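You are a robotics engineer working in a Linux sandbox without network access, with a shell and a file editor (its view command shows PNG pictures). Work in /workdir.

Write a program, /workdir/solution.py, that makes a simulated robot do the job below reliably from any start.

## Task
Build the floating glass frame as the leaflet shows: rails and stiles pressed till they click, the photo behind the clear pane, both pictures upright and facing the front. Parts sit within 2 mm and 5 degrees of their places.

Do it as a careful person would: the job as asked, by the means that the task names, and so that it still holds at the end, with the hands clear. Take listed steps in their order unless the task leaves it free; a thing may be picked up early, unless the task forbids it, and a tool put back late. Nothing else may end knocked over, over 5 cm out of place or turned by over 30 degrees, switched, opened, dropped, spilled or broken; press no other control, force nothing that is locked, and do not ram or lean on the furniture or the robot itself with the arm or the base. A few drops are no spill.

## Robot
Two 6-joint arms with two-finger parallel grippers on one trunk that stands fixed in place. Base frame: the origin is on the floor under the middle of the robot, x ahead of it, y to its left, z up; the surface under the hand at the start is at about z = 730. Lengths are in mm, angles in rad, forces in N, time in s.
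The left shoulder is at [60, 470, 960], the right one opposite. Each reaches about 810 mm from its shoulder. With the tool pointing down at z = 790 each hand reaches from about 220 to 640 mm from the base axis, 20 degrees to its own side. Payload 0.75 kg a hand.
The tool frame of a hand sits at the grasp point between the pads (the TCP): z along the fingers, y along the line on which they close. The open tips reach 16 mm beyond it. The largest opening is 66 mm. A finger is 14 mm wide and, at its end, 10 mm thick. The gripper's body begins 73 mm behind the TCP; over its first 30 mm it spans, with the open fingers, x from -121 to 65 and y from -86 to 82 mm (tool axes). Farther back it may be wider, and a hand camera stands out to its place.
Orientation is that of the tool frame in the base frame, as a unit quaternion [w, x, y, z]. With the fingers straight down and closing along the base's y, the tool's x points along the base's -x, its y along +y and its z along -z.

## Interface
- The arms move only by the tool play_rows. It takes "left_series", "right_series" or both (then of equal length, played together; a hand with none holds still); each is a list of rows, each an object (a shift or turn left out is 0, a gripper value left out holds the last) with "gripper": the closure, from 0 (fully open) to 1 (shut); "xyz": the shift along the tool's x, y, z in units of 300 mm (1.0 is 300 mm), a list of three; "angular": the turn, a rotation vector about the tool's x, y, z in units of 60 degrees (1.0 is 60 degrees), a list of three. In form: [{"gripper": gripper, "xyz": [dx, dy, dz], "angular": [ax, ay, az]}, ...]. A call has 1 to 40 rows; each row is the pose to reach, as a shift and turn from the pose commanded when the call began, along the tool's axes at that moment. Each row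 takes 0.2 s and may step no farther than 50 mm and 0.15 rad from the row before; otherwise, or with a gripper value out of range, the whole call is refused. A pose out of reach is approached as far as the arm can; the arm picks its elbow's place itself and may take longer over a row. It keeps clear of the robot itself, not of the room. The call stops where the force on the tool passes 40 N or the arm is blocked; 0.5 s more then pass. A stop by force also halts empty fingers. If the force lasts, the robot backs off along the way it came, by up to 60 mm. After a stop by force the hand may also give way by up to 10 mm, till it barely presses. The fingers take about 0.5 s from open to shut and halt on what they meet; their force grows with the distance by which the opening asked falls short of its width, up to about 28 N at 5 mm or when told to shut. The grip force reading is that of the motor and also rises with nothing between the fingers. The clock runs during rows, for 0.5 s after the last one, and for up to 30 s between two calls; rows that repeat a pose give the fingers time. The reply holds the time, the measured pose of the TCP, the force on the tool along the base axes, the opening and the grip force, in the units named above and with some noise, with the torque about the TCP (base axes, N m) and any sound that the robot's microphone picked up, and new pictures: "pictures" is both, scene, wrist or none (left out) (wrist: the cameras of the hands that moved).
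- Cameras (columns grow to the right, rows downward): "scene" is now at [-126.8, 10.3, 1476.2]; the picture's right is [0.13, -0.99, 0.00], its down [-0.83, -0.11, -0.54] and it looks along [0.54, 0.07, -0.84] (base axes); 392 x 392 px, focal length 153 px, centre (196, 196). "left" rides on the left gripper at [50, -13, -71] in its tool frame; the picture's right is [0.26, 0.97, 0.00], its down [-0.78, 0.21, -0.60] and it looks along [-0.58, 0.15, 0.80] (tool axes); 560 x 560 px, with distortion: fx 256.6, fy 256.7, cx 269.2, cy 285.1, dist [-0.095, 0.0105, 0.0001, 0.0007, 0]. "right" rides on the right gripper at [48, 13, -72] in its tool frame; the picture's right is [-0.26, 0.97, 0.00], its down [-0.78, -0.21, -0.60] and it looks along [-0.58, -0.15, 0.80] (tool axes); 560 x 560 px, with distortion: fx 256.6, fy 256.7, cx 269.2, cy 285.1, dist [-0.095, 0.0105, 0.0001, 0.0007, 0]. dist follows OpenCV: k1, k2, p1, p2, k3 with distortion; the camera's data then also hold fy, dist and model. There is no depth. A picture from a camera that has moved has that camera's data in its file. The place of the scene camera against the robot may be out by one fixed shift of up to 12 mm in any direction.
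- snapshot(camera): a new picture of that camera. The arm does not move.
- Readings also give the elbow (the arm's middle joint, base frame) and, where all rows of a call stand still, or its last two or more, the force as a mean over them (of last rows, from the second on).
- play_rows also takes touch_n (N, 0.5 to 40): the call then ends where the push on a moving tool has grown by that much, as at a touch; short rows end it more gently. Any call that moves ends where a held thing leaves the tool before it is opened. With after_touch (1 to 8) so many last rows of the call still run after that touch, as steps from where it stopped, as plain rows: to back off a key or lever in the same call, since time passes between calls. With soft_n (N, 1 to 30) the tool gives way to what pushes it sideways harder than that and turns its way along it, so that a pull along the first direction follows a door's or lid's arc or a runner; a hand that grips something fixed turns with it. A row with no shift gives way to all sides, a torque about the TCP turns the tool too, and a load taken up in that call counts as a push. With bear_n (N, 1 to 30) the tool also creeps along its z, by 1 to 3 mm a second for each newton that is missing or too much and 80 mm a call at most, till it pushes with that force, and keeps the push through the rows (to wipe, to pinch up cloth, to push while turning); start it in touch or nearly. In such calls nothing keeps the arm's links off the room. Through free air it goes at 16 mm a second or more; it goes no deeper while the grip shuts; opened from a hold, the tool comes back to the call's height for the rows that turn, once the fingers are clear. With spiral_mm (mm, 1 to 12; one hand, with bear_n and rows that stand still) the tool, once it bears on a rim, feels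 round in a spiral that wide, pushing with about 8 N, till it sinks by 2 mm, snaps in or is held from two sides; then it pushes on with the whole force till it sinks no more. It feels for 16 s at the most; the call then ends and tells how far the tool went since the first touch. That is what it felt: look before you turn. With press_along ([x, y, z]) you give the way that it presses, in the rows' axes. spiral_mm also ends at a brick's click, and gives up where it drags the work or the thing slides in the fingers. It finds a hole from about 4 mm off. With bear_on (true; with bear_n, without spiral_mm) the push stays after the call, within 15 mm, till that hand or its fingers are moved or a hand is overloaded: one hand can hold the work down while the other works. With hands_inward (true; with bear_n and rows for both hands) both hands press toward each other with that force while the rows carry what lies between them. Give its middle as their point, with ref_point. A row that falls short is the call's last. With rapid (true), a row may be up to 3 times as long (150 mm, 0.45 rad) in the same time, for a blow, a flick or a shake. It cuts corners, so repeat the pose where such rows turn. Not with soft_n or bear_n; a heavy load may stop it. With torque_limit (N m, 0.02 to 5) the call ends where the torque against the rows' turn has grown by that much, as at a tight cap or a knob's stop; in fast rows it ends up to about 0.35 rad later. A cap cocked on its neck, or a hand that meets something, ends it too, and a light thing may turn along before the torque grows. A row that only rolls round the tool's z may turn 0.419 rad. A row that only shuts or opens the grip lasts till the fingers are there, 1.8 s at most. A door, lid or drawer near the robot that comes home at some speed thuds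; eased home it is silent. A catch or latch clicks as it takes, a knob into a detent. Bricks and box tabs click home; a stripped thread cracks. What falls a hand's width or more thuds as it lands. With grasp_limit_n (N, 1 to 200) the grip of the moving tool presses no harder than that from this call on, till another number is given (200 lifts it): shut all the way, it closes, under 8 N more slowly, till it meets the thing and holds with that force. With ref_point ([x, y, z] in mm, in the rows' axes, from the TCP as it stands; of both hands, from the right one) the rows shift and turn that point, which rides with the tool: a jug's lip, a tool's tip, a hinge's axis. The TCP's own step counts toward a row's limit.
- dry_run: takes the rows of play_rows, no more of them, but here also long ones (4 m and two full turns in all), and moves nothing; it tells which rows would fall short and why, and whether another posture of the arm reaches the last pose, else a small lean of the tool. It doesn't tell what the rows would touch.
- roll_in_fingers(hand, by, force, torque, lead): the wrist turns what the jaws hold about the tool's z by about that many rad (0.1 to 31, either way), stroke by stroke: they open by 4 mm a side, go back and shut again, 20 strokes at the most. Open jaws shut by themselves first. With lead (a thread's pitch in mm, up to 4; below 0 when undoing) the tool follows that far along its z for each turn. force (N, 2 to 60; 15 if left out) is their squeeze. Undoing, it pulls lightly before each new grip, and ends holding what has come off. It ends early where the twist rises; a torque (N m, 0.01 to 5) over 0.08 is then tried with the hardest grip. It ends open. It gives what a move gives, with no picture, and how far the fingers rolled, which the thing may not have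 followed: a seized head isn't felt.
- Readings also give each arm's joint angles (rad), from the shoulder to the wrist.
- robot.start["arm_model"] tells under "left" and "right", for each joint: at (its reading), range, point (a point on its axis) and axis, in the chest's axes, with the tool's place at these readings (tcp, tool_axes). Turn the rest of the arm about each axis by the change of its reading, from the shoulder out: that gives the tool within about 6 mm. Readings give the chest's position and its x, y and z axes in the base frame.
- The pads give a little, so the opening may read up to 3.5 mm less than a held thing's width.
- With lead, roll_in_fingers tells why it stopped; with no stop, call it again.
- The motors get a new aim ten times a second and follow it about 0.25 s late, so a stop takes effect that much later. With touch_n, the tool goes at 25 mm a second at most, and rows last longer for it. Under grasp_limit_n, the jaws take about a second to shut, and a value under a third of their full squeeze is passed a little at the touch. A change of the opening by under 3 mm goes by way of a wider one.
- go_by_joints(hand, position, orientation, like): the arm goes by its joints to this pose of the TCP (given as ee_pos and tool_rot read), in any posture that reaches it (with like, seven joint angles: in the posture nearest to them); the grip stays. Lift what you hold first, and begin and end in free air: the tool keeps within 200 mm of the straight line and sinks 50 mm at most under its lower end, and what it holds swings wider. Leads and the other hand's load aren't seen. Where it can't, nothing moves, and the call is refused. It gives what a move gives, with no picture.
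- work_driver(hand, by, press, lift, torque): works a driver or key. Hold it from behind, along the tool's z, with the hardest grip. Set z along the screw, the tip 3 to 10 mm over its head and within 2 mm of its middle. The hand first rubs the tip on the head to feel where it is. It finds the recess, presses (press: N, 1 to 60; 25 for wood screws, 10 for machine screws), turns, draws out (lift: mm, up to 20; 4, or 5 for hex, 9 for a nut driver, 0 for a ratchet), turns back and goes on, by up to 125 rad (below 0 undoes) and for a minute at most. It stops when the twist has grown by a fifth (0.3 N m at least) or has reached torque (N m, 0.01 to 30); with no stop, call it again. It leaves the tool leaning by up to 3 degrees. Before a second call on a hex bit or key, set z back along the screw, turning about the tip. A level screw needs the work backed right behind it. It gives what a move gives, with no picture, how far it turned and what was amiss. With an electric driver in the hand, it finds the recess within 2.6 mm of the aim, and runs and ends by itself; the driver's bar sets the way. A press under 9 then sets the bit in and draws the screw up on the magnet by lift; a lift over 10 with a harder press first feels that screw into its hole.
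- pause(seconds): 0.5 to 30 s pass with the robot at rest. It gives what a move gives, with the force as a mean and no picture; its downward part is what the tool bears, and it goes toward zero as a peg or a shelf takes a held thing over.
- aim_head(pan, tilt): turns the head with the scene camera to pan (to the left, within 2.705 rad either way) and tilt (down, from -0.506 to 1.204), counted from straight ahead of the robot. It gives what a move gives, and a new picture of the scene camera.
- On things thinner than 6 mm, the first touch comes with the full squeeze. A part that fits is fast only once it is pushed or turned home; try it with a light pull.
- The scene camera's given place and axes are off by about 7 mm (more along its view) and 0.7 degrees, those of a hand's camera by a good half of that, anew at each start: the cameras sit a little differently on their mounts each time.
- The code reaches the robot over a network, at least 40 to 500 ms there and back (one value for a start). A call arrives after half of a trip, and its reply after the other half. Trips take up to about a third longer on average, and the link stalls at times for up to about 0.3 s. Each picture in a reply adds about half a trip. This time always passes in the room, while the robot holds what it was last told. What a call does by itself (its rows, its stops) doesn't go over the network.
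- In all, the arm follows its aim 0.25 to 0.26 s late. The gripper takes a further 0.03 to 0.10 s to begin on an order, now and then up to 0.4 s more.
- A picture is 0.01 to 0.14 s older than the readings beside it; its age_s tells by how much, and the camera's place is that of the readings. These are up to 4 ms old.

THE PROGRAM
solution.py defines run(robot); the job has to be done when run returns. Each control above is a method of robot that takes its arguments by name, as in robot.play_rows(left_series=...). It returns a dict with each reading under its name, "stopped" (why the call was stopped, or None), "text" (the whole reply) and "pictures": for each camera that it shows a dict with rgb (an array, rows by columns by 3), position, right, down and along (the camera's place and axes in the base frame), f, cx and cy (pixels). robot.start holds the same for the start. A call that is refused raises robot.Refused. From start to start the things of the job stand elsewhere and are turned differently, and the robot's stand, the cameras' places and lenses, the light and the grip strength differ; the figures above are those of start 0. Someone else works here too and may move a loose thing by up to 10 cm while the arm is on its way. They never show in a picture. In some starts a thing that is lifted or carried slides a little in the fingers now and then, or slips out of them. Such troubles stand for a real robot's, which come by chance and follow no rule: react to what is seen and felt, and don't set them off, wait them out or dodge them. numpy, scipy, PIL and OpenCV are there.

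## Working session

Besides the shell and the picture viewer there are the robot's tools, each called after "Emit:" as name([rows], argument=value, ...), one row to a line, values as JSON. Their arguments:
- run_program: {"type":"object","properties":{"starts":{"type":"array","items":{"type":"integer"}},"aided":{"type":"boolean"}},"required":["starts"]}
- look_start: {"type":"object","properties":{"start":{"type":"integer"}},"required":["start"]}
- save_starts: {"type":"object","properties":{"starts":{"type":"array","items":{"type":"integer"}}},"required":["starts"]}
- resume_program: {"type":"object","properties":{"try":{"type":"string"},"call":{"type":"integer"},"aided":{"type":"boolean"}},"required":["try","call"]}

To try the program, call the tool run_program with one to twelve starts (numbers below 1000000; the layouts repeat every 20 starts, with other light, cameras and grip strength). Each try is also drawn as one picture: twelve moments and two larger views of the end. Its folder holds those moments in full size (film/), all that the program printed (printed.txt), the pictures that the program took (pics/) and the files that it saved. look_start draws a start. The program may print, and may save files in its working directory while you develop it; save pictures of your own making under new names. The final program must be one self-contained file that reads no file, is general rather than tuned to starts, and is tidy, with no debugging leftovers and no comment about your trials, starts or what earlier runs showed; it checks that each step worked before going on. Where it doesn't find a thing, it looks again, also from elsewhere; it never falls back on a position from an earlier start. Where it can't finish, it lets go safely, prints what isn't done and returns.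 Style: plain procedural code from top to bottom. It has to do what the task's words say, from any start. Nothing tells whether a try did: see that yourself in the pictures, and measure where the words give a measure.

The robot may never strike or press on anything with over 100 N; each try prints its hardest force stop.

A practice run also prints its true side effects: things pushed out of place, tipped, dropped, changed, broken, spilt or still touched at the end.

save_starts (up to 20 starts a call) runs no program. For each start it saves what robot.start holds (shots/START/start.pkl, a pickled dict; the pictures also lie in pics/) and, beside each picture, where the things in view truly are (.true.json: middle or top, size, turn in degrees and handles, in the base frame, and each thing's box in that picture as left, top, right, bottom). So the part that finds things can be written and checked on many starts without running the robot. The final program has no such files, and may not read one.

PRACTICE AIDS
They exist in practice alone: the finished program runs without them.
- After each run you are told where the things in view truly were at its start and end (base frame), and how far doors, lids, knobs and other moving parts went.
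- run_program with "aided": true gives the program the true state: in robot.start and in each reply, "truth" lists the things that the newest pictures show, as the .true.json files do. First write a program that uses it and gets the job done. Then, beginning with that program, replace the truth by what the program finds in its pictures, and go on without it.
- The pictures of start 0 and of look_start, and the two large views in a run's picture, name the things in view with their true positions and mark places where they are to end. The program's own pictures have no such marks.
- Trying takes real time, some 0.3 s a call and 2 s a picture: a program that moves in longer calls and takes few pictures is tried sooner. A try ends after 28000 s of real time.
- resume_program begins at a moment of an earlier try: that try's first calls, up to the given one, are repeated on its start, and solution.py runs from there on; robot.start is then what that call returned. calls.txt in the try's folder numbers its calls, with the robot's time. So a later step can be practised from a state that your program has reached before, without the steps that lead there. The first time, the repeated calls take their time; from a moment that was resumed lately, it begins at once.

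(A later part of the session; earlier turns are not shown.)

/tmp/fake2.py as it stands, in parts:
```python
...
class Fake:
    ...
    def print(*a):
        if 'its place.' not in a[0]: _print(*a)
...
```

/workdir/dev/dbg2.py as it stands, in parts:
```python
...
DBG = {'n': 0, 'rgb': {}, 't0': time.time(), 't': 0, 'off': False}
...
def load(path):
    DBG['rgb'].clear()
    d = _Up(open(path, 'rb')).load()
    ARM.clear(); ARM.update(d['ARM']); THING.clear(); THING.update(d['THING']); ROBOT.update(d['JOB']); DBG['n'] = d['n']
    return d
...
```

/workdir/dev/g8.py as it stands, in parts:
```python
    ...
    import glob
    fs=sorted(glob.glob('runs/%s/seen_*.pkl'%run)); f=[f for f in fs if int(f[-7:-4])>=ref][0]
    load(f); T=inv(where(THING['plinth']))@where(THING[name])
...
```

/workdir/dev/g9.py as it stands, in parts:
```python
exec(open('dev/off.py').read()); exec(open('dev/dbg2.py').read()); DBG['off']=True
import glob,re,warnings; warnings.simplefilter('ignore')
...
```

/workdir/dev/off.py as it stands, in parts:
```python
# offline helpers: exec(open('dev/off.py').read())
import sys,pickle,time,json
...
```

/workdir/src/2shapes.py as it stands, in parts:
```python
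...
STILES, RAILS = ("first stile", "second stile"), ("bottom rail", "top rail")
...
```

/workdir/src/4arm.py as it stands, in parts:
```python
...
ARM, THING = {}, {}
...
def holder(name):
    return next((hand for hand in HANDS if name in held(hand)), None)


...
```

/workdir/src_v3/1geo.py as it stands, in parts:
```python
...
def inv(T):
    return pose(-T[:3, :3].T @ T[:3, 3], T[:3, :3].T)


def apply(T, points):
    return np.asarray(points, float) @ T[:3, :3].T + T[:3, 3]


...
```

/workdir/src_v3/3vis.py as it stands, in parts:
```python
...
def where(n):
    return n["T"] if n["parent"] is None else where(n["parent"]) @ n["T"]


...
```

View /workdir/pics/a.png

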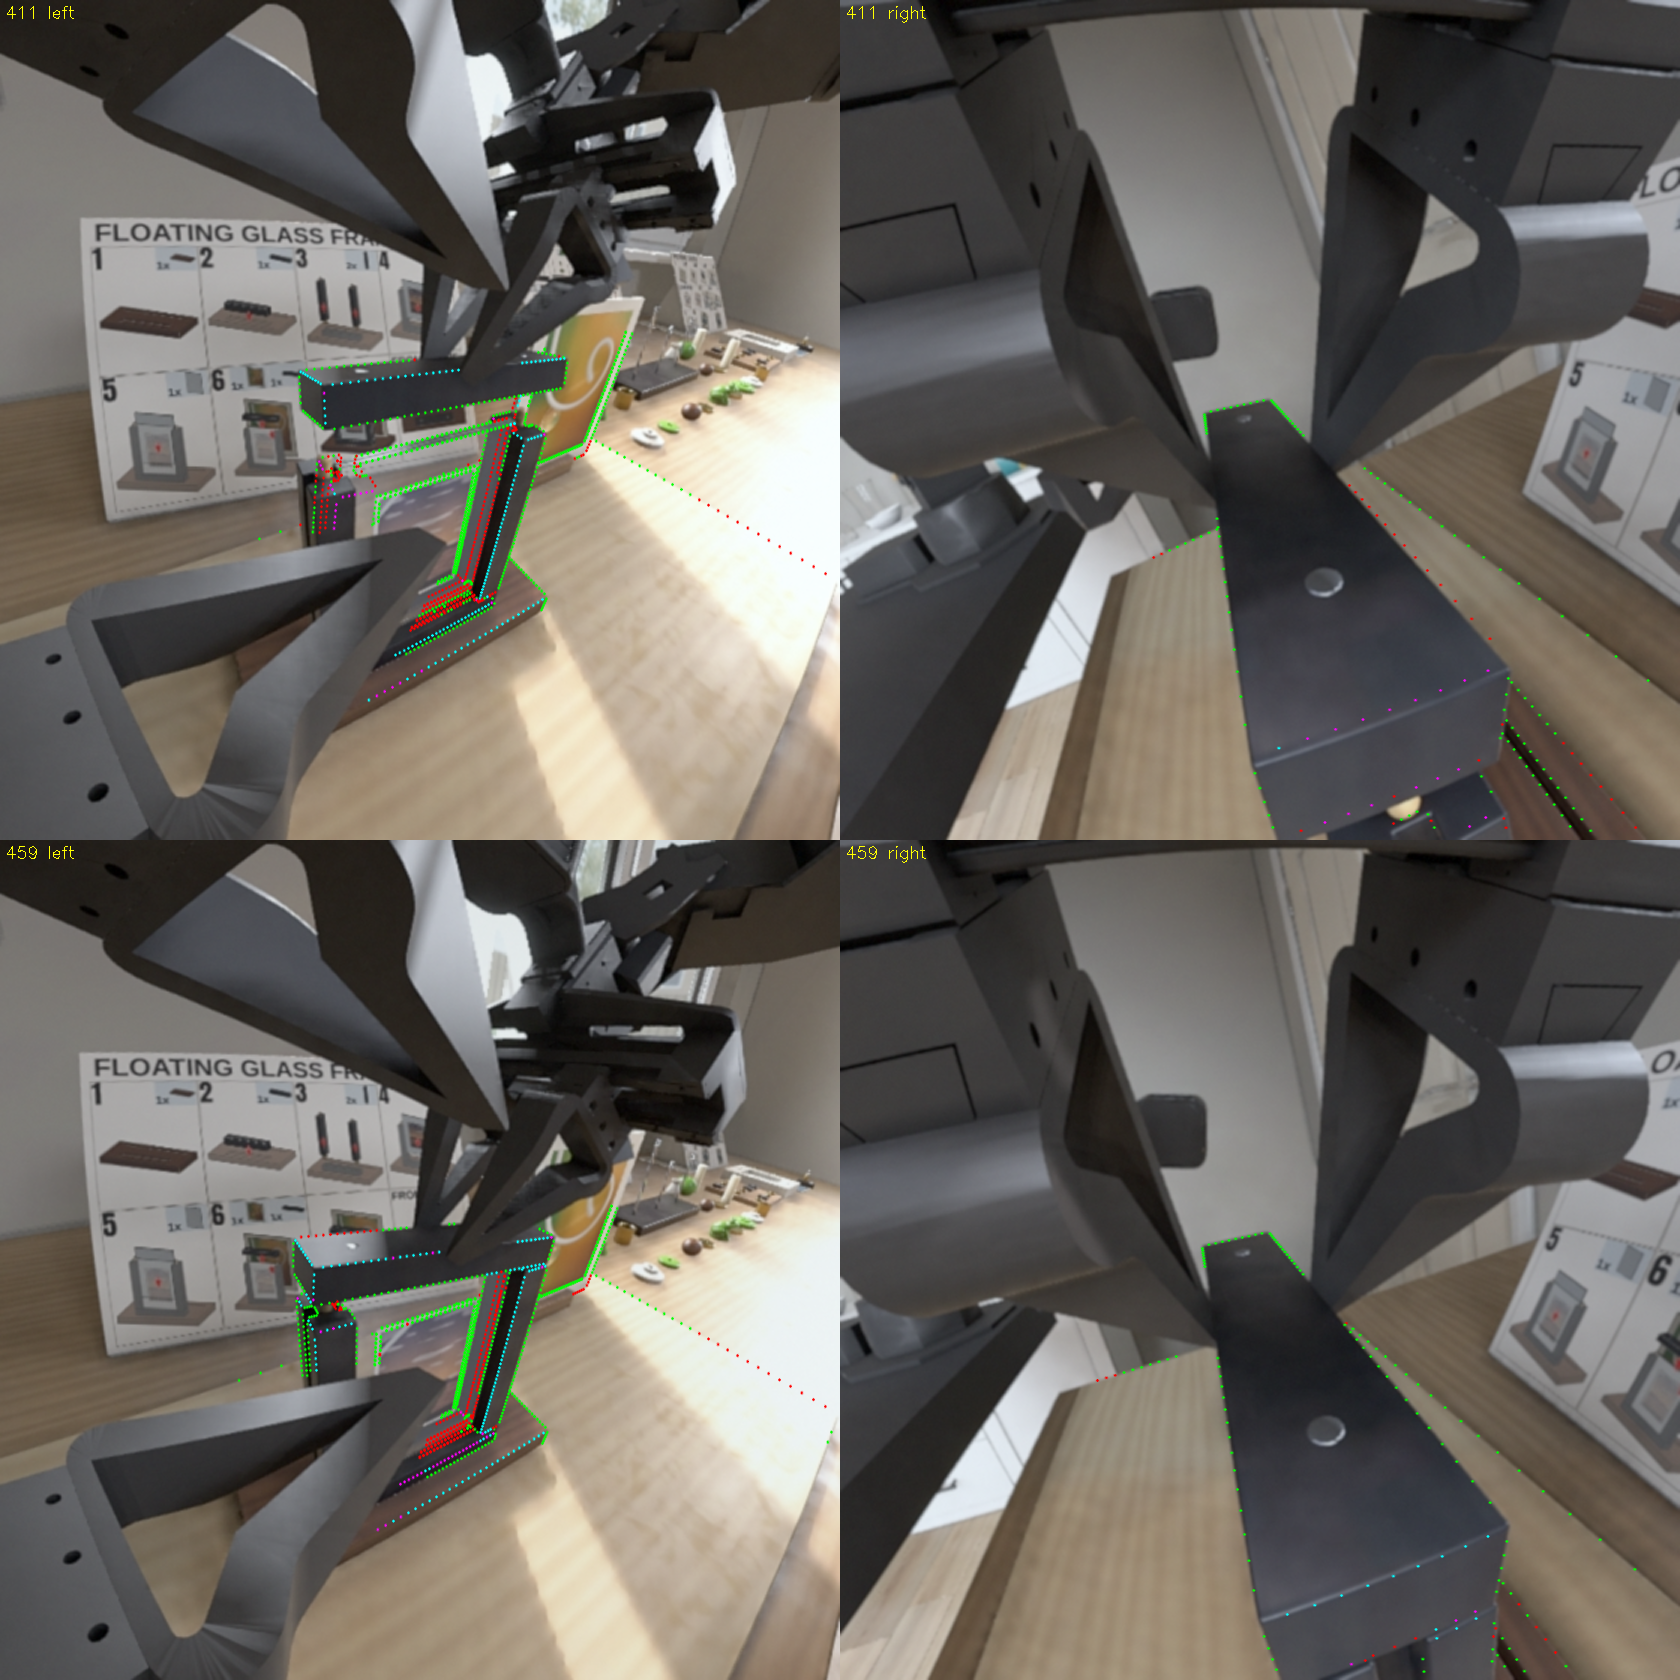

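```bash
cd /workdir && ./lg 026_start70 372 430 'miss|innov|^\[[0-9]+ [0-9]+s\] [lr] ' | cut -c1-230 | head -70; cat src/3vis.py | sed -n 150,252p
```

```text
[376 737s] LOOK ['left', 'right'] ['clear pane'] 1.0s plinth 287/311 board 80/83 photo 227/461 clear 200/286(200/286) backdr 404/452 bottom 6/6 first 80/164 second 188/249 top ra 122/122
[376 737s] clear pane moved [3.47 0.01 -0.49 -0.02 -1.23 0.24] at [-31.22 -0.01 11.51 -1.93 0.03 -179.75] sd [0.31 0.4 0.33 0.2 0.18 0.15]
[376 737s] RESULT let_go clear pane None
[376 737s] DONE clear pane [-3.47 -0.01 -0.49 0.02 1.23 0.24] clicks 3
[376 737s] CHECKPOINT in clear pane
[376 737s] PRINT The clear pane is in its place.
[376 737s] PLAN top rail right cost 0.0 pad [0. 0. 10.] dir [0. 0. -1.] camx [-0. 1. 0.] stop [-175.92 -22.6 -19.13 -0.25 0.14 24.35] 9.5s
[380 760s] LOOK ['right'] ['top rail'] 0.2s board 6/6 top ra 98/98(18/18)
[380 760s] top rail moved [0.15 -0.94 0. -0. -0. 0.09] at [-94.35 -330.05 -17.77 -0.27 -0.15 -89.11] sd [0.54 1.33 0.06 0.01 0.01 0.29]
[383 763s] LOOK ['right'] ['top rail'] 0.3s board 5/5 top ra 97/97(17/17)
[383 763s] top rail moved [0.19 0.25 0. -0. -0. 0.1] at [-94.09 -330.24 -17.77 -0.27 -0.15 -89.01] sd [0.39 0.93 0.06 0.01 0.01 0.21]
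[386 768s] LOOK ['right'] ['top rail'] 0.4s board 5/5 top ra 63/63(8/8)
[386 768s] top rail moved [0.22 0.11 -0.2 0.13 -0.64 0.08] at [-95.96 -331.18 13.66 -1.42 -0.42 -88.52] sd [0.33 0.11 0.42 0.5 1.28 0.11]
[389 777s] PRINT the top rail has slipped out of the fingers; trying again
[395 786s] LOOK ['right'] () 0.8s plinth 179/220 board 10/10 backdr 139/148 bottom 21/22 first 2/3 second 85/89
[395 786s] PLAN top rail right cost 1.0 pad [0. 0. 10.] dir [0. -0.64 -0.77] camx [-0. 0.77 -0.64] stop None 4.2s
[398 802s] LOOK ['right'] ['top rail'] 0.8s plinth 6/6 board 20/21 backdr 111/123 top ra 80/108(28/28)
[398 802s] top rail moved [-0.56 0.58 -0. -0. 0. -0.03] at [-82.07 -308.93 -16.91 -0.3 0.29 80.1] sd [0.54 0.74 0.02 0. 0. 0.17]
[401 806s] LOOK ['right'] ['top rail'] 0.6s board 14/15 backdr 87/97 top ra 72/100(19/28)
[401 806s] top rail moved [-0.26 -0.1 -0. -0. -0. 0.] at [-82.01 -309.2 -16.91 -0.3 0.29 80.1] sd [0.44 0.56 0.02 0. 0. 0.16]
[406 813s] LOOK ['right'] ['top rail'] 0.8s board 13/14 backdr 93/104 top ra 59/76(19/28)
[406 813s] top rail moved [1.68 -0.53 0.38 -0.3 0.71 0.26] at [-78.57 -306.34 17.98 -1.09 0.34 80.19] sd [0.16 0.05 0.13 0.1 0.32 0.13]
[406 813s] CHECKPOINT held top rail
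[406 813s] BEGIN carry_over top rail
[411 836s] LOOK ['left', 'right'] ['top rail'] 1.1s plinth 74/83 board 47/65 photo 287/379 clear 70/136 backdr 140/147 bottom 22/32 first 27/43 second 122/140 top ra 136/155(42/46)
[411 836s] photo pane moved [-1.78 1.78 0.23 1.65 0.45 0.2] at [-22.96 -1.61 11.74 -1.39 -0.6 -1.17] sd [0.27 0.37 0.33 0.17 0.18 0.18]
[411 836s] bottom rail moved [0.88 -0.02 4.34 0.88 -3.09 0.06] at [-27.58 -0.54 -19.78 -5.63 1.92 -179.06] sd [0.86 0.39 0.69 0.81 1.97 0.29]
[411 836s] first stile moved [0.89 -0.03 -0.91 1.28 -0.7 1.16] at [-21.94 58.01 15.85 -3.15 -5.74 177.03] sd [0.36 0.35 0.57 0.21 0.24 0.6]
[411 836s] top rail moved [0.19 -2.47 -5. -1.98 -1.22 0.34] at [-28.28 -1.35 182. -17.02 3.07 -177.81] sd [0.1 0.07 0.11 0.08 0.28 0.08]
[411 836s] REL top rail low [-0.1 1.9 25.8] z [26.9 30. 31.1] rot [2. 10.9 1.2] seat [-1.3 -3.2 -0.4] plinth [472.7 11.9]
[411 836s] RESULT carry_over top rail None
[411 836s] BEGIN enter top rail
[414 839s] LOOK ['left', 'right'] ['top rail'] 0.7s plinth 60/70 board 46/62 photo 290/378 clear 76/132 backdr 136/144 bottom 22/31 first 26/46 second 130/141 top ra 150/155(43/45)
[414 839s] bottom rail moved [0.5 -0.25 1.96 0.2 -0.4 -0.18] at [-27.96 -0.34 -17.79 -6.26 1.6 -179.21] sd [0.62 0.34 0.53 0.63 1.32 0.31]
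[414 839s] first stile moved [1.07 0.44 -0.06 0.72 -0.15 0.67] at [-23.03 57.63 15.72 -2.94 -4.63 177.74] sd [0.36 0.34 0.44 0.2 0.23 0.43]
[414 839s] top rail moved [-0.04 -0.03 -0.56 -0.39 0.18 -0.04] at [-22.64 -4.17 175.57 15.64 -0.45 178.87] sd [0.09 0.06 0.09 0.06 0.24 0.07]
[414 839s] REL top rail low [3.8 -1.7 21.3] z [21.8 22.3 22.8] rot [0.2 10. -1.] seat [-1.5 -2.6 -0.5] plinth [472.7 11.9]
[421 848s] HOVER top rail 7 moves low [2.5 0.2 17.7] high [2. 0.2 19.2]
[423 848s] LOOK ['left', 'right'] ['top rail'] 0.7s plinth 71/80 board 44/59 photo 292/404 clear 82/128 backdr 127/137 bottom 4/12 first 23/48 second 130/144 top ra 140/154(40/44)
[423 848s] top rail moved [0.02 0.31 -0.1 -0.07 0.03 0.06] at [-25.71 -2.56 172.06 -15.36 0.14 -178.28] sd [0.09 0.07 0.09 0.07 0.24 0.07]
[423 848s] REL top rail low [2.2 0.2 18.] z [18.3 19. 19.4] rot [0. 9.9 0.5] seat [-1.5 -2.8 -0.6] plinth [472.7 12.]
[426 854s] HOVER top rail 3 moves low [1.3 0.1 14.] high [2.1 0.2 15.1]
[428 854s] LOOK ['left', 'right'] ['top rail'] 0.7s plinth 72/81 board 44/60 photo 240/335 clear 65/118 backdr 119/129 bottom 15/23 first 40/64 second 127/142 top ra 137/154(40/45)
[428 854s] bottom rail moved [-0.51 -0.18 2.16 0.31 1.43 0.06] at [-27.3 -0.19 -15.67 -4.01 1.13 -179.21] sd [0.51 0.35 0.48 0.55 1.05 0.31]
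[428 854s] first stile moved [0.53 -0.12 0.28 1.2 -0.41 0.38] at [-23.57 57.75 15.99 -2.28 -2.78 178.15] sd [0.37 0.33 0.38 0.18 0.22 0.37]
[428 854s] top rail moved [-0.01 0.07 0.05 0.03 -0.02 -0.01] at [-25.52 -2.74 167.62 -15.96 0.08 -179.13] sd [0.09 0.07 0.09 0.07 0.24 0.07]
[428 854s] REL top rail low [1.6 -1.6 13.4] z [13.5 14.5 14.6] rot [0. 10.2 -0.] seat [-1.2 -1.1 -0.4] plinth [472.6 12.]
[429 856s] HOVER top rail 1 moves low [1.7 0.4 15.6] high [1.8 0.4 16.9]
[430 857s] FOOT low [1.9 1. 9.5] high [1.9 1. 11.4]
        J[:, 6 * k:6 * k + 6] = np.c_[g, np.cross(apply(inv(T), edges["points"]), g)]
    return J


def edge_trust(lines):
    """The weight of each edge point: points on one line share much of their error."""
    _, line, members = np.unique(lines, return_inverse=True, return_counts=True)
    return 1 / (.3 ** 2 + members[line] * .2 ** 2)


def agreement(residuals, place, strength, width):
    """Per point and candidate: how well it bears out the given offsets of the edge points."""
    return strength * np.exp(-.5 * ((residuals[..., None] - place) / width) ** 2)


def coarse_search(J, place, strength, mean, cov):
    """The change of the poses that most edge points agree on, by sampling ever closer to the best samples."""
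    pick = RNG.permutation(len(J))[:300]
    J, place, strength = J[pick], place[pick], strength[pick]
    root = np.linalg.cholesky(cov)
    _, effect, ways = np.linalg.svd(J @ root, full_matrices=False)
    ways = root @ ways[:int(np.clip(np.sum(effect > 8), 1, 14))].T
    grid = np.arange(-70, 70.1, .5)
    centre, scatter = np.zeros(ways.shape[1]), np.eye(ways.shape[1])
    for width in (4, 3, 2.5, 2, 1.6, 1.3, 1.1, 1):
        table = np.log1p(4 * agreement(grid[:, None], place, strength, width).max(2)).T.astype(np.float32)
        trials = centre + RNG.standard_normal((1500, len(centre))) @ np.linalg.cholesky(scatter).T
        trials[0], trials[1] = centre, 0
        cells = np.clip(np.rint((trials @ (J @ ways).T + J @ mean + 70) * 2), 0, len(grid) - 1).astype(int)
        cost = 1.5 * np.sum(trials ** 2, axis=1) - table[np.arange(len(J)), cells].sum(1) * 260 / max(len(J), 100)
        best = trials[np.argsort(cost)[:40]]
        centre = best[:10].mean(0)
        scatter = .8 * np.cov(best.T) + .1 * scatter
    return mean + ways @ best[0]


def joint_covariance(nodes):
    cov = np.zeros((6 * len(nodes),) * 2)
    for k, n in enumerate(nodes):
        cov[6 * k:6 * k + 6, 6 * k:6 * k + 6] = n["cov"]
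    return cov


def fit(views, things, free):
    """Move the free nodes so that the things' edges lie on the pictures' edges; update their covariances.

    Returns for each thing how many of its edge points were found, how many should show and how many might, and the
    first two counts again for the edges that run across its length."""
    start, prior = [n["T"] for n in free], joint_covariance(free)
    precision, reach = np.linalg.inv(prior), None
    while reach != 3:
        found = [(v, e) for v in views for e in [visible_edges(v, things)] if len(e["owner"])]
        if not found:
            return np.zeros((len(things), 5))
        J = np.vstack([edge_jacobian(v, e, things, free) for v, e in found])
        if reach is None:
            reach = int(np.clip(2.5 * np.sqrt(np.percentile(np.sum(J @ prior * J, axis=1), 90)), 5, 60))
        else:
            reach = 14 if reach > 20 else 5 if reach > 5 else 3
        place, strength = (np.vstack(a) for a in zip(*[edge_candidates(v, e, reach) for v, e in found]))
        trust = np.concatenate([edge_trust(e["line"]) for _, e in found])
        back = np.concatenate([twist(inv(n["T"]) @ T) for n, T in zip(free, start)])
        change = coarse_search(J, place, strength, back, prior) if reach > 5 else np.zeros(len(back))
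        for width in (2.5, 2, 1.5, 1.2, 1, 1, .8, .8) if reach > 3 else (.8, .7, .6, .6, .6):
            votes = agreement(J @ change, place, strength, width)
            total = votes.sum(1) + 1e-9
            weight = total / (total + .25) * trust
            information = precision + J.T @ (J * weight[:, None])
            change = np.linalg.solve(information, precision @ back + J.T @ (weight * (votes * place).sum(1) / total))
        for k, n in enumerate(free):
            n["T"] = n["T"] @ from_twist(change[6 * k:6 * k + 6])
    cov = np.linalg.inv(information)
    for k, n in enumerate(free):
        n["cov"] = cov[6 * k:6 * k + 6, 6 * k:6 * k + 6]
    owner, signed, plain, crosswise = (np.concatenate([e[key] for _, e in found])
                                       for key in ("owner", "signed", "plain", "crosswise"))
    hit = signed & (agreement(J @ change, place, strength, .8).max(1) > .2)
    kinds = (hit, hit | plain, signed, hit & crosswise, (hit | plain) & crosswise)
    return np.stack([np.bincount(owner[kind], minlength=len(things)) for kind in kinds], axis=1)


def save(nodes):
    return [(n, n["T"], n["cov"]) for n in nodes]


def restore(saved, doubt=1):
    for n, T, cov in saved:
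        n["T"], n["cov"] = T, cov * doubt ** 2


def best_fit(views, things, free, good, doubts=(1, 2, 4)):
    """Fit again, trusting the present poses ever less, until the counts are good; keep the best fit."""
    before, tries = save(free), []
    for doubt in doubts:
        restore(before, doubt)
        counts = fit(views, things, free)
        tries.append((good(counts), counts[:, 0].sum() * doubt ** -.03, counts, save(free)))
        if tries[-1][0]:
            break
    _, _, counts, after = max(tries, key=lambda t: t[:2])
    restore(after)
    return counts
```

```bash
cd /workdir && cp -r src src_v4 && cat > dev/st5.py <<'E'
# seated parts that were estimated far from home
import glob,re,sys,numpy as np
for r in sorted(glob.glob('runs/'+sys.argv[1])):
    done=set(); bad={}
    for l in open(r+'/log.txt'):
        m=re.match(r'\[(\d+) \d+s\] DONE (\w+ \w+|backdrop)',l)
        if m: done.add(m.group(2))
        m=re.match(r'\[(\d+) \d+s\] +(bottom rail|first stile|second stile|top rail) moved \[([^]]*)\]',l)
        if m and m.group(2) in done:
            d=np.array(m.group(3).split(),float)
            if np.linalg.norm(d[:3])>2 or np.linalg.norm(d[3:])>1.8: bad.setdefault(int(m.group(1)),[]).append(m.group(2)[:3])
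    print(r[5:],bad)
E
python dev/st5.py '026*'
```

```text
026_start70 {368: ['bot', 'fir'], 371: ['bot', 'fir', 'fir'], 411: ['bot', 'fir'], 414: ['bot'], 428: ['bot'], 479: ['bot']}
026_start71 {}
026_start80 {}
026_start81 {}
026_start83 {339: ['bot', 'fir', 'sec'], 363: ['bot']}
026_start84 {}
026_start86 {}
026_start88 {}
026_start94 {}
026_start95 {}
026_start97 {477: ['fir'], 481: ['fir']}
026_start99 {}
```

```bash
cd /workdir && ./lg 026_start70 343 377 'miss|^\[[0-9]+ [0-9]+s\] [lr] ' | cut -c1-230 | head -70; ./lg 026_start83 336 340 'miss|^\[[0-9]+ [0-9]+s\] [lr] ' | cut -c1-230
```

```text
[343 687s] LOOK ['left', 'right'] ['clear pane'] 1.1s plinth 299/320 board 85/103 photo 298/394 clear 435/642(169/244) backdr 463/529 bottom 33/72 first 61/117 second 179/229 top ra 123/123
[343 687s] innov l [0.04 -0. -0.1 0.05 -0.05 -0.08] sd [0.25 0.25 0.35 0.04 0.04 0.06]
[343 687s] innov r [-0.03 0.04 0.01 -0.02 -0. 0.01] sd [0.22 0.22 0.21 0.04 0.03 0.04]
[343 687s] clear pane moved [0.58 0.58 -0.76 0.24 -0.17 0.18] at [-26.98 0.96 148.89 0.36 -3.54 -179.78] sd [0.15 0.39 0.37 0.19 0.06 0.11]
[343 687s] REL clear pane low [0.6 1.1 134.9] z [134.9 139. 139.1] rot [-2.3 -0.2 0.1] seat [0.1 -0.2 -0.1] plinth [468. 13.1]
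[343 687s] RESULT enter clear pane True
[343 687s] STAT clear pane 1 left ok 1 calls 11 drag [0. 0.]
[343 687s] BEGIN push_home clear pane 3
[344 691s] FOOT low [0.1 1.8 126.9] high [-0. 1.8 127.2]
[346 691s] LOOK ['left', 'right'] ['clear pane'] 0.9s plinth 296/335 board 79/96 photo 263/348 clear 348/588(137/246) backdr 456/518 bottom 29/40 first 60/92 second 190/244 top ra 123/123
[346 691s] innov l [0.42 -0.06 0.05 0.03 0.05 -0.11] sd [0.28 0.26 0.41 0.04 0.04 0.07]
[346 691s] innov r [0.11 -0.09 0.03 -0. -0. -0.02] sd [0.22 0.22 0.22 0.04 0.03 0.04]
[346 691s] clear pane moved [-1.88 -1.84 -0. -0.84 0.83 0.12] at [-26.17 2.28 139.18 0.91 1.51 -179.34] sd [0.15 0.41 0.4 0.2 0.06 0.11]
[346 691s] REL clear pane low [2.1 2.5 126.4] z [126.5 128.2 128.2] rot [1. -0.6 0.6] seat [-0. -0.2 -0.2] plinth [468.4 13.6]
[347 693s] FOOT low [1.8 0.9 120.2] high [0.9 0.9 120.4]
[348 695s] FOOT low [0.5 1.6 112.2] high [0.1 1.6 112.8]
[349 696s] FOOT low [1. 1.3 103.4] high [0.4 1.3 104.1]
[350 697s] FOOT low [1.6 1.3 96.1] high [0.6 1.3 96.4]
[351 699s] FOOT low [1.4 0.8 91.9] high [0.9 0.8 92.]
[353 699s] LOOK ['left', 'right'] ['clear pane'] 1.1s plinth 291/324 board 75/85 photo 277/328 clear 269/440(142/214) backdr 434/487 bottom 25/32 first 56/91 second 185/246 top ra 122/122
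[353 699s] innov l [-0.06 -0. -0.34 -0.04 -0.02 0.06] sd [0.28 0.25 0.4 0.05 0.05 0.07]
[353 699s] innov r [0.03 -0.1 -0.05 0. 0. -0.03] sd [0.22 0.22 0.22 0.04 0.03 0.04]
[353 699s] photo pane moved [1.4 -0.15 0.22 0.07 -0.52 -0.3] at [-23.61 -0.02 12.88 0.01 -0.25 0.27] sd [0.45 0.31 0.31 0.16 0.19 0.17]
[353 699s] clear pane moved [0.99 -0.19 0.06 -0.18 -0.48 -0.21] at [-27.49 1.17 104.12 0.74 -0.42 179.99] sd [0.25 0.55 0.42 0.26 0.11 0.12]
[353 699s] REL clear pane low [0.3 1.4 92.] z [92.1 92.5 92.5] rot [0.3 0.5 0.] seat [-0. -0.2 -0.2] plinth [468.3 13.6]
[354 702s] FOOT low [1.1 1.4 85.5] high [0.5 1.4 86.1]
[355 703s] FOOT low [0.6 1.1 77.1] high [0.3 1.1 77.6]
[356 704s] FOOT low [1.1 1.1 70.4] high [0.8 1.1 70.7]
[357 706s] FOOT low [1.3 0.8 62.8] high [0.8 0.9 63.]
[358 707s] FOOT low [0.5 1. 58.] high [1.1 1. 58.]
[359 708s] FOOT low [0.8 0.8 52.1] high [1.3 0.8 52.2]
[361 708s] LOOK ['left', 'right'] ['clear pane'] 2.1s plinth 266/292 board 59/60 photo 226/370 clear 169/309(106/182) backdr 395/441 bottom 52/73 first 30/90 second 203/257 top ra 120/120
[361 708s] innov l [-0.41 0.04 0.72 0. -0.08 0.08] sd [0.37 0.35 0.44 0.06 0.06 0.08]
[361 708s] innov r [0.11 0.01 -0.12 -0. 0.01 -0.01] sd [0.31 0.32 0.3 0.06 0.04 0.06]
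[361 708s] clear pane moved [0.31 2.17 -0.33 1.36 -0.16 -0.25] at [-27.18 -1.51 62.86 0.04 2.04 179.92] sd [0.34 0.83 0.51 0.4 0.15 0.16]
[361 708s] bottom rail moved [0.79 0.3 -0.63 0.29 0.64 0.16] at [-27.23 -0.16 -8.5 0.48 0.44 -178.69] sd [0.27 0.34 0.52 0.51 0.54 0.25]
[361 708s] REL clear pane low [0.6 -1.2 49.8] z [49.8 52.2 52.2] rot [-1.3 0. -0.] seat [-0. -0.3 -0.1] plinth [468.5 13.6]
[362 712s] FOOT low [-1.1 0.7 40.9] high [-1.1 0.7 41.2]
[363 714s] FOOT low [0.2 0. 33.6] high [0. 0. 33.7]
[364 715s] FOOT low [0.7 -0.1 28.4] high [0.6 -0.1 28.5]
[365 716s] FOOT low [1.2 -0.3 24.9] high [0.8 -0.3 25.1]
[366 718s] FOOT low [1.2 -0.1 24.3] high [0.8 -0.1 24.5]
[368 718s] LOOK ['left', 'right'] ['clear pane'] 5.2s plinth 246/267 board 56/56 photo 175/248 clear 134/241(94/140) backdr 370/408 bottom 64/66 first 47/80 second 192/244 top ra 94/94
[368 718s] innov l [0.54 0.29 -0.84 0.02 -0.11 -0.08] sd [0.92 1.03 0.73 0.16 0.12 0.2]
[368 718s] innov r [0.61 -0.34 0.03 -0.05 -0.08 -0.09] sd [0.88 1.02 0.75 0.18 0.11 0.17]
[368 718s] photo pane moved [7. 0.79 -0.78 -0.76 -3.13 -0.24] at [-16.76 0.38 11.83 -0.61 -3.27 -0.06] sd [0.85 1.02 0.72 0.52 0.4 0.27]
[368 718s] clear pane moved [-5.6 -8.74 2.8 -3.39 2.08 -0.6] at [-22.31 8.47 40.33 -3.47 -5.66 179.6] sd [0.25 0.96 0.56 0.43 0.09 0.19]
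[368 718s] bottom rail moved [1.09 -0.91 -1.97 -1.16 -0.01 0.01] at [-28.33 0.73 -10.48 0.44 2.25 -178.66] sd [0.77 0.73 1.43 1.23 1.82 0.35]
[368 718s] first stile moved [-3.42 0.01 -0.02 0.02 -1.16 -2.05] at [-22.49 57.6 17.03 1.76 -0.45 177.4] sd [0.63 0.72 1.44 1. 0.59 1.29]
[368 718s] second stile moved [0.17 0.17 1.32 -0.09 0.28 0.73] at [-25.89 -57.87 18.06 0.65 0.05 -179.3] sd [0.27 0.32 0.57 0.18 0.2 0.38]
[368 718s] REL clear pane low [5.8 8.9 24.4] z [24.5 31. 31.2] rot [3.5 -2.3 3.3] seat [2.7 -0.5 0.5] plinth [469.2 13.7]
[369 726s] FOOT low [3.4 1.4 24.1] high [3. 1.5 24.1]
[371 726s] LOOK ['left', 'right'] ['clear pane'] 6.1s plinth 292/312 board 59/59 photo 202/321 clear 108/223(84/112) backdr 378/420 bottom 59/59 first 72/105 second 191/255 top ra 106/106
[371 726s] innov l [-1.02 0.47 0.47 0.11 0.09 -0.04] sd [1.54 2.14 1.17 0.27 0.17 0.35]
[371 726s] innov r [0.43 -0.48 0.2 0.09 -0.02 -0.08] sd [1.55 1.97 1.39 0.31 0.21 0.3]
[371 726s] plinth moved [3.08 -1.08 -0.12 0.17 -0.02 -1.94] at [0. 0. 0. 0. 0. 0.] sd [2.11 1.64 0.85 0.28 0.35 0.39]
[371 726s] board moved [-1.07 0.22 0.06 -0.06 -0.08 0.08] at [-49.47 -6.21 -18.95 -0.24 -0.1 2.69] sd [2.16 1.75 0.84 0.19 0.29 0.38]
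[371 726s] photo pane moved [-4.06 -3.92 0.35 -2.34 2.22 -0.84] at [-20.84 -3.54 11.99 -2.92 -1.06 -0.98] sd [0.42 0.98 0.8 0.54 0.4 0.28]
[371 726s] clear pane moved [0. 0. 0. 0. 0. 0.] at [-25.31 1.62 35.82 -0.61 0.4 178.7] sd [1.03 1.39 1.15 1.56 1.5 1.51]
[371 726s] bottom rail moved [-1.01 1.01 -15.42 -1.81 -1.64 -0.68] at [-27.22 0.14 -25.92 -2.17 5.05 -179.24] sd [1.97 0.71 1.55 1.56 4.68 0.35]
[371 726s] first stile moved [-1.45 0.09 1.86 -5.46 5.13 0.25] at [-21.01 57.44 18.86 -6.39 -8.73 177.27] sd [0.74 1.16 3.9 0.42 0.45 1.85]
[371 726s] LOOK ['left', 'right'] ['clear pane'] 1.3s plinth 278/292 board 59/59 photo 197/324 clear 114/185(102/137) backdr 381/423 bottom 77/77 first 77/116 second 213/273 top ra 106/106
[371 726s] innov l [0.25 0.25 -0.43 -0.01 -0.07 -0.03] sd [0.69 1.05 0.53 0.14 0.1 0.16]
[371 726s] innov r [0.05 -1.33 -0.31 -0.12 0.03 -0.13] sd [0.77 1.05 0.67 0.15 0.11 0.15]
[371 726s] clear pane moved [-5.74 -1.97 -1.57 -0.44 2.55 1.48] at [-19.68 3.78 35.05 4.6 0.21 -179.71] sd [0.18 1.56 0.56 0.69 0.07 0.21]
[371 726s] bottom rail moved [-0.42 0.42 1.82 1.11 0.85 0.06] at [-26.75 -0.39 -24.13 -0.82 3.33 -179.24] sd [1.45 0.53 1.09 1.11 3.42 0.28]
[371 726s] first stile moved [0.26 -0.19 -2.09 0.73 -1.3 -1.64] at [-21.1 57.84 16.79 -4.2 -7.67 175.78] sd [0.48 0.91 2.96 0.29 0.26 1.27]
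[371 726s] REL clear pane low [8.9 9.1 22.8] z [22.9 23. 23.1] rot [0.1 -2.9 -0.5] seat [-1.3 -5.3 0.1] plinth [472.2 12.5]
[371 726s] RESULT push_home clear pane True
[371 726s] BEGIN let_go clear pane
[339 649s] LOOK ['left', 'right'] ['clear pane'] 3.8s plinth 382/404 board 64/66 photo 140/200 clear 206/360(146/232) backdr 334/341 bottom 24/34 first 93/130 second 227/254 top ra 7/7
[339 649s] innov l [1.81 0.23 -0.12 0.19 -0.07 -0.06] sd [1.1 1.3 0.66 0.18 0.14 0.26]
[339 649s] innov r [0.41 0.66 -0.13 0.03 0.01 0.16] sd [1.09 1.18 0.88 0.22 0.16 0.19]
[339 649s] plinth moved [0.09 1.09 -1.03 0.14 0.02 -0.04] at [0. 0. 0. 0. 0. 0.] sd [1.32 0.99 0.51 0.13 0.16 0.27]
[339 649s] board moved [-0.89 1.23 0.86 -0.06 -0.1 -0.07] at [-42.96 -4.25 -17.89 -0.15 -0.13 1.15] sd [1.44 1.35 0.52 0.11 0.15 0.26]
[339 649s] photo pane moved [1.24 -0.58 0.92 0.41 -0.51 -0.15] at [-22.75 -0.49 12.86 0.36 -0.85 0.07] sd [0.49 0.8 0.86 0.33 0.29 0.18]
[339 649s] clear pane moved [-2.31 -2.59 0.08 0.75 0.77 0.31] at [-25.44 2.59 12.08 1.21 -1.17 -179.68] sd [0.18 0.76 0.87 0.38 0.22 0.14]
[339 649s] bottom rail moved [0.46 -3.26 -1.91 0.83 -2.79 -0.25] at [-26.89 3.27 -10.26 4.79 -0.97 179.31] sd [0.97 0.64 1.25 1.11 2.22 0.38]
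[339 649s] first stile moved [-0.51 -1.73 -1.37 -0.38 0.21 0.53] at [-25.76 58.87 16.87 -0.18 0.37 177.81] sd [0.45 0.32 0.49 0.18 0.27 0.38]
[339 649s] second stile moved [0.36 1.96 0.84 0.74 -0.29 -0.41] at [-26.15 -58.75 18.33 -0.13 -1.35 -179.6] sd [0.25 0.33 0.44 0.19 0.22 0.53]
[339 649s] RESULT let_go clear pane None
[339 649s] DONE clear pane [2.31 2.59 0.08 -0.75 -0.77 0.31] clicks 3
[339 649s] CHECKPOINT in clear pane
[339 649s] PRINT The clear pane is in its place.
[339 649s] PLAN top rail right cost 0.0 pad [0. 0. 10.] dir [0. 0. -1.] camx [-0. -1. -0.] stop [-154.9 -76.76 -18.62 -0.03 -0.19 -146.82] 9.1s
```

```bash
cd /workdir && cat > dev/st4.py <<'E'
exec(open('dev/off.py').read()); exec(open('dev/dbg2.py').read()); DBG['off']=True
import glob,re
for r in sorted(glob.glob('runs/'+sys.argv[1])):
    L=open(r+'/log.txt').read()
    b=int(re.findall(r'\[(\d+) \d+s\] RESULT enter top rail',L)[-1])
    fs=[f for f in sorted(glob.glob(r+'/seen_*.pkl'))]
    k=[int(f[-7:-4]) for f in fs].index(b)
    for f in fs[k-1:k+1]:
        load(f); tops=[apply(THING[s]['T'],[0,0,147]) for s in STILES]
        R=inv(where(THING['plinth']))@where(THING['top rail']); holes=sorted(apply(R,[[0,57,0],[0,-57,0]]),key=lambda p:-p[1])
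        print(r[-7:],f[-7:-4],holder('top rail'),'dowels',tops[0][:2]-[-26,57],tops[1][:2]-[-26,-57],'holes',holes[0]-[-26,57,154],holes[1]-[-26,-57,154])
E
python dev/st4.py '026*'
```

```text
start70 575 right dowels [0.62 0.03] [-1.02  0.26] holes [ 3.16  0.64 14.62] [ 1.2   0.66 14.63]
start70 579 right dowels [ 1.43 -0.  ] [-0.55  0.21] holes [-0.63  0.17  1.96] [-0.93  0.17  1.68]
start71 369 left dowels [-0.21  1.45] [-0.54 -0.22] holes [ 1.21  0.34 17.37] [ 0.77  0.34 17.65]
start71 373 left dowels [0.16 1.12] [-0.69 -0.65] holes [-0.23  0.14  2.68] [-0.38  0.14  2.06]
start80 377 left dowels [-0.83  0.11] [-0.54  0.23] holes [ 0.6   0.43 14.28] [ 1.4   0.44 14.1 ]
start80 381 left dowels [-0.71  0.  ] [-0.8   0.02] holes [-0.72  0.68  2.25] [-0.8   0.68  2.42]
start81 351 right dowels [-0.3  -0.31] [-0.27 -0.26] holes [ 2.22 -0.12 16.18] [ 2.38 -0.12 15.75]
start81 355 right dowels [ 0.04 -0.57] [-0.88 -0.23] holes [-1.02 -0.04  2.73] [-0.22 -0.02  4.21]
start83 386 left dowels [0.43 1.47] [0.58 0.14] holes [ 3.22  1.3  17.05] [ 3.07  1.3  16.92]
start83 390 left dowels [-0.05  0.62] [0.4  0.23] holes [-0.86  0.42  3.24] [-0.93  0.42  2.93]
start84 374 left dowels [-0.11  0.47] [ 0.76 -0.49] holes [ 1.55 -0.46 17.13] [ 1.78 -0.46 17.48]
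start84 378 left dowels [-0.26  0.12] [ 0.47 -0.59] holes [-0.71  0.02  4.72] [0.01 0.05 1.96]
start86 387 left dowels [-0.32  1.15] [-0.03  0.15] holes [ 1.86  0.89 15.28] [ 1.91  0.89 15.13]
start86 391 left dowels [-0.32  1.15] [0.87 0.46] holes [-0.16 -0.21  1.76] [-0.5  -0.21  1.62]
start88 336 left dowels [0.08 0.46] [0.1  0.05] holes [ 1.9   0.71 15.11] [ 1.66  0.71 14.84]
start88 340 left dowels [0.01 0.57] [-0.41  0.04] holes [-0.7   0.26  2.7 ] [-0.95  0.26  3.46]
start94 362 right dowels [ 1.78 -2.14] [-0.46  0.58] holes [ 3.63 -0.38 16.01] [ 1.32 -0.36 16.25]
start94 366 right dowels [ 2.1  -2.35] [-0.3   0.11] holes [-0.12 -0.22  2.21] [-0.73 -0.21  3.15]
start95 416 right dowels [ 0.91 -0.27] [-0.09 -0.65] holes [ 2.5  -0.78 14.77] [ 1.62 -0.77 15.1 ]
start95 420 right dowels [ 1.67 -0.44] [ 0.69 -0.83] holes [-0.21 -0.2   1.5 ] [ 0.03 -0.2   1.3 ]
start97 421 right dowels [ 1.62 -1.07] [0.11 0.6 ] holes [ 4.12 -0.57 14.39] [ 2.31 -0.55 14.71]
start97 425 right dowels [ 1.18 -0.8 ] [-0.58  0.19] holes [-1.38 -0.11  2.04] [-0.95 -0.11  2.92]
start99 373 left dowels [-0.63 -0.25] [ 0.67 -0.18] holes [ 2.19 -0.14 14.58] [ 2.7  -0.13 14.47]
start99 377 left dowels [ 0.31 -0.14] [ 0.44 -0.29] holes [-0.2   0.07  1.33] [-0.2   0.07  1.29]
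```

```bash
cd /workdir && cat > dev/st6.py <<'E'
import glob,re,sys,numpy as np
np.set_printoptions(precision=2,suppress=True,linewidth=200)
S={}
for r in sorted(glob.glob('runs/'+sys.argv[1])):
    s={}
    for l in open(r+'/log.txt'):
        m=re.search(r'REL (\w+ \w+|backdrop) low \[([^]]*)\].* seat \[([^]]*)\]',l)
        if m: s.setdefault(m.group(1).replace(' low',''),[]).append(np.array(m.group(3).split(),float))
    for k,v in s.items(): S.setdefault(k,[]).append(np.median(v,0))
for k,v in S.items(): print(k,np.mean(v,0),np.std(v,0))
E
python dev/st6.py '026*'; grep -h DONE runs/026*/log.txt | sed -E 's/^\[[^]]*\] //' | sort | awk '{print}' | cut -c1-90 | head -90
```

```text
bottom rail [0. 0. 0.] [0. 0. 0.]
first stile [ 0.2  -0.02  0.03] [0.14 0.15 0.1 ]
second stile [0.1  0.14 0.07] [0.2  0.22 0.09]
photo pane [-0.13  0.47  0.38] [0.18 0.29 0.2 ]
clear pane [-0.05  0.29  0.17] [0.21 0.22 0.21]
top rail [ 0.07 -0.    0.04] [0.36 0.44 0.22]
backdrop [0. 0. 0.] [0. 0. 0.]
DONE backdrop [ 0.07  0.09  0.93 -0.11  0.02  0.13] clicks 4
DONE backdrop [ 0.16 -0.24  0.97 -0.03 -1.84 -0.09] clicks 4
DONE backdrop [ 0.24 -0.23  1.18 -0.32 -0.14  0.58] clicks 4
DONE backdrop [-0.02 -0.12  0.69  0.2   0.01  0.04] clicks 4
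DONE backdrop [-0.02 -0.27  0.77 -0.14 -0.02  0.11] clicks 4
DONE backdrop [-0.11  0.31  1.16  0.14  0.07 -0.06] clicks 4
DONE backdrop [-0.13 -0.34  0.76  0.18  0.05 -0.07] clicks 4
DONE backdrop [-0.17 -0.42  0.86 -0.08 -0.03  0.06] clicks 3
DONE backdrop [-0.2   0.03  1.26  0.26  0.01 -0.  ] clicks 4
DONE backdrop [-0.28  0.49  1.01 -0.03  1.88  0.07] clicks 4
DONE backdrop [-0.37  0.34  1.14  0.28  0.2  -0.2 ] clicks 4
DONE backdrop [-0.5   0.02  0.65 -0.13  0.02 -0.04] clicks 4
DONE bottom rail [ 0.02 -0.33  0.1   0.04  0.02  0.08] clicks 1
DONE bottom rail [ 0.02 -0.36  0.14 -0.09 -0.16  0.03] clicks 1
DONE bottom rail [ 0.04 -0.07 -0.02  0.07  0.34  0.11] clicks 1
DONE bottom rail [ 0.2   0.37  0.16  0.23 -0.    0.02] clicks 1
DONE bottom rail [-0.02  0.11  0.09  0.    0.17  0.02] clicks 1
DONE bottom rail [-0.02 -0.28 -0.01  0.01  0.    0.04] clicks 1
DONE bottom rail [-0.05  0.14  0.09  0.1   0.14  0.  ] clicks 1
DONE bottom rail [-0.1   0.11 -0.07  0.02  0.21 -0.02] clicks 1
DONE bottom rail [-0.16  0.12 -0.16  0.3  -0.09  0.11] clicks 1
DONE bottom rail [-0.22 -0.04  0.05  0.05  0.03  0.08] clicks 1
DONE bottom rail [-0.28 -0.    0.2   0.09  0.24 -0.14] clicks 1
DONE bottom rail [-0.29 -0.22  0.01  0.07  0.15 -0.01] clicks 1
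DONE clear pane [ 2.31  2.59  0.08 -0.75 -0.77  0.31] clicks 3
DONE clear pane [-0.01  0.7  -0.27 -0.42  0.02 -0.07] clicks 3
DONE clear pane [-1.01  0.71  0.19 -0.41  0.25 -0.67] clicks 3
DONE clear pane [-1.09  0.45  0.2  -0.34  0.25 -0.07] clicks 3
DONE clear pane [-1.19 -0.16 -0.03  0.05  0.32 -0.32] clicks 3
DONE clear pane [-1.29  0.56 -0.1  -0.36  0.82 -0.2 ] clicks 3
DONE clear pane [-1.43 -0.16  0.15  0.01  0.78 -0.38] clicks 3
DONE clear pane [-1.45  0.56 -0.25 -0.37  0.54 -0.08] clicks 3
DONE clear pane [-1.7   0.94 -0.5  -0.47  0.68 -0.38] clicks 2
DONE clear pane [-1.85  0.34  0.18 -0.23  0.56 -0.66] clicks 3
DONE clear pane [-2.25  0.36  0.18 -0.25  0.96 -0.63] clicks 3
DONE clear pane [-3.47 -0.01 -0.49  0.02  1.23  0.24] clicks 3
DONE first stile [ 0.31  0.5   0.9   0.12 -0.09  0.42] clicks 2
DONE first stile [ 0.37  0.17  0.82 -0.21 -0.26 -0.1 ] clicks 2
DONE first stile [-0.05  0.28  0.93  0.04 -0.03 -0.56] clicks 2
DONE first stile [-0.09  0.67  0.78 -0.06  0.27  0.68] clicks 2
DONE first stile [-0.11 -0.01  1.18  0.01  0.04 -0.05] clicks 2
DONE first stile [-0.13  0.23  0.89 -0.04 -0.03 -0.37] clicks 2
DONE first stile [-0.19  0.22  0.95 -0.08  0.1  -0.2 ] clicks 2
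DONE first stile [-0.19  0.37  0.51  0.21  0.11 -0.29] clicks 2
DONE first stile [-0.22  0.07  0.74 -0.03  0.   -0.79] clicks 2
DONE first stile [-0.22  0.29  0.67 -0.04  0.2  -0.05] clicks 2
DONE first stile [-0.36  0.7   0.56  0.07  0.13  0.43] clicks 2
DONE first stile [0.21 1.06 0.51 0.12 0.31 0.55] clicks 2
DONE photo pane [ 0.51  0.26  0.02 -0.29 -1.66 -0.03] clicks 3
DONE photo pane [ 0.79  0.81 -0.01 -0.25 -0.4   0.16] clicks 3
DONE photo pane [ 1.18  0.04  1.02 -0.2  -0.84 -0.55] clicks 3
DONE photo pane [-0.19  0.06  0.34 -0.09 -0.1  -0.38] clicks 3
DONE photo pane [-1.65 -0.02  0.41 -0.02  0.66  0.01] clicks 3
DONE photo pane [-1.84  0.29  0.46 -0.25  0.53  0.13] clicks 3
DONE photo pane [-2.05  0.22  0.02 -0.07  0.62 -0.4 ] clicks 2
DONE photo pane [-2.12  0.36  0.39 -0.01  0.43 -0.54] clicks 3
DONE photo pane [-2.12 -0.18 -0.01  0.05  0.74 -0.19] clicks 3
DONE photo pane [-2.86  0.26  0.2  -0.16  1.06 -0.31] clicks 3
DONE photo pane [-3.23 -0.37  0.66 -0.01  1.01 -0.37] clicks 3
DONE photo pane [-3.39  0.05  0.56  0.08 -0.19 -0.37] clicks 3
DONE second stile [ 0.08 -0.25  0.64  0.08  0.08 -0.54] clicks 3
DONE second stile [-0.    0.02  0.51 -0.18 -0.21  0.47] clicks 3
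DONE second stile [-0.    0.12  0.46  0.05 -0.19  0.16] clicks 3
DONE second stile [-0.05 -0.2   0.7   0.17  0.11  0.03] clicks 3
DONE second stile [-0.06  0.23  0.68 -0.08 -0.08 -0.11] clicks 3
DONE second stile [-0.07 -0.04  0.32 -0.07 -0.2   0.18] clicks 3
DONE second stile [-0.11  0.05  0.73 -0.05 -0.17  0.3 ] clicks 3
DONE second stile [-0.12 -0.    0.64  0.11  0.15  0.13] clicks 3
DONE second stile [-0.14  0.1   0.71  0.04  0.01 -0.25] clicks 2
DONE second stile [-0.18  0.37  0.82  0.1   0.   -0.28] clicks 3
DONE second stile [-0.23 -0.18  0.31 -0.09  0.02  0.12] clicks 3
DONE second stile [-0.31 -0.02  0.31  0.2  -0.14 -0.35] clicks 3
DONE top rail [ 0.03 -0.16  1.15  0.18  0.12  0.13] clicks 4
DONE top rail [ 0.05 -0.04  1.27 -0.09  0.16 -0.21] clicks 4
DONE top rail [ 0.06  0.    1.23 -0.25  0.11 -0.1 ] clicks 3
DONE top rail [ 0.17  0.08  0.89 -0.15  0.1   0.38] clicks 4
DONE top rail [-0.04  0.29  1.41 -0.25  0.08 -0.12] clicks 4
DONE top rail [-0.11 -0.05  1.07  0.24  0.01  0.04] clicks 4
DONE top rail [-0.13  0.09  1.06 -0.3  -0.06  0.04] clicks 4
DONE top rail [-0.19 -0.13  1.35  0.09 -0.49 -0.3 ] clicks 4
DONE top rail [-0.23  0.26  1.4   0.04  0.   -0.15] clicks 4
DONE top rail [-0.26 -0.18  1.3  -0.12 -0.28 -0.11] clicks 4
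DONE top rail [-0.44  0.27  1.22  0.11  0.   -0.38] clicks 4
DONE top rail [-0.45  0.03  1.18  0.19 -0.   -0.28] clicks 4
```

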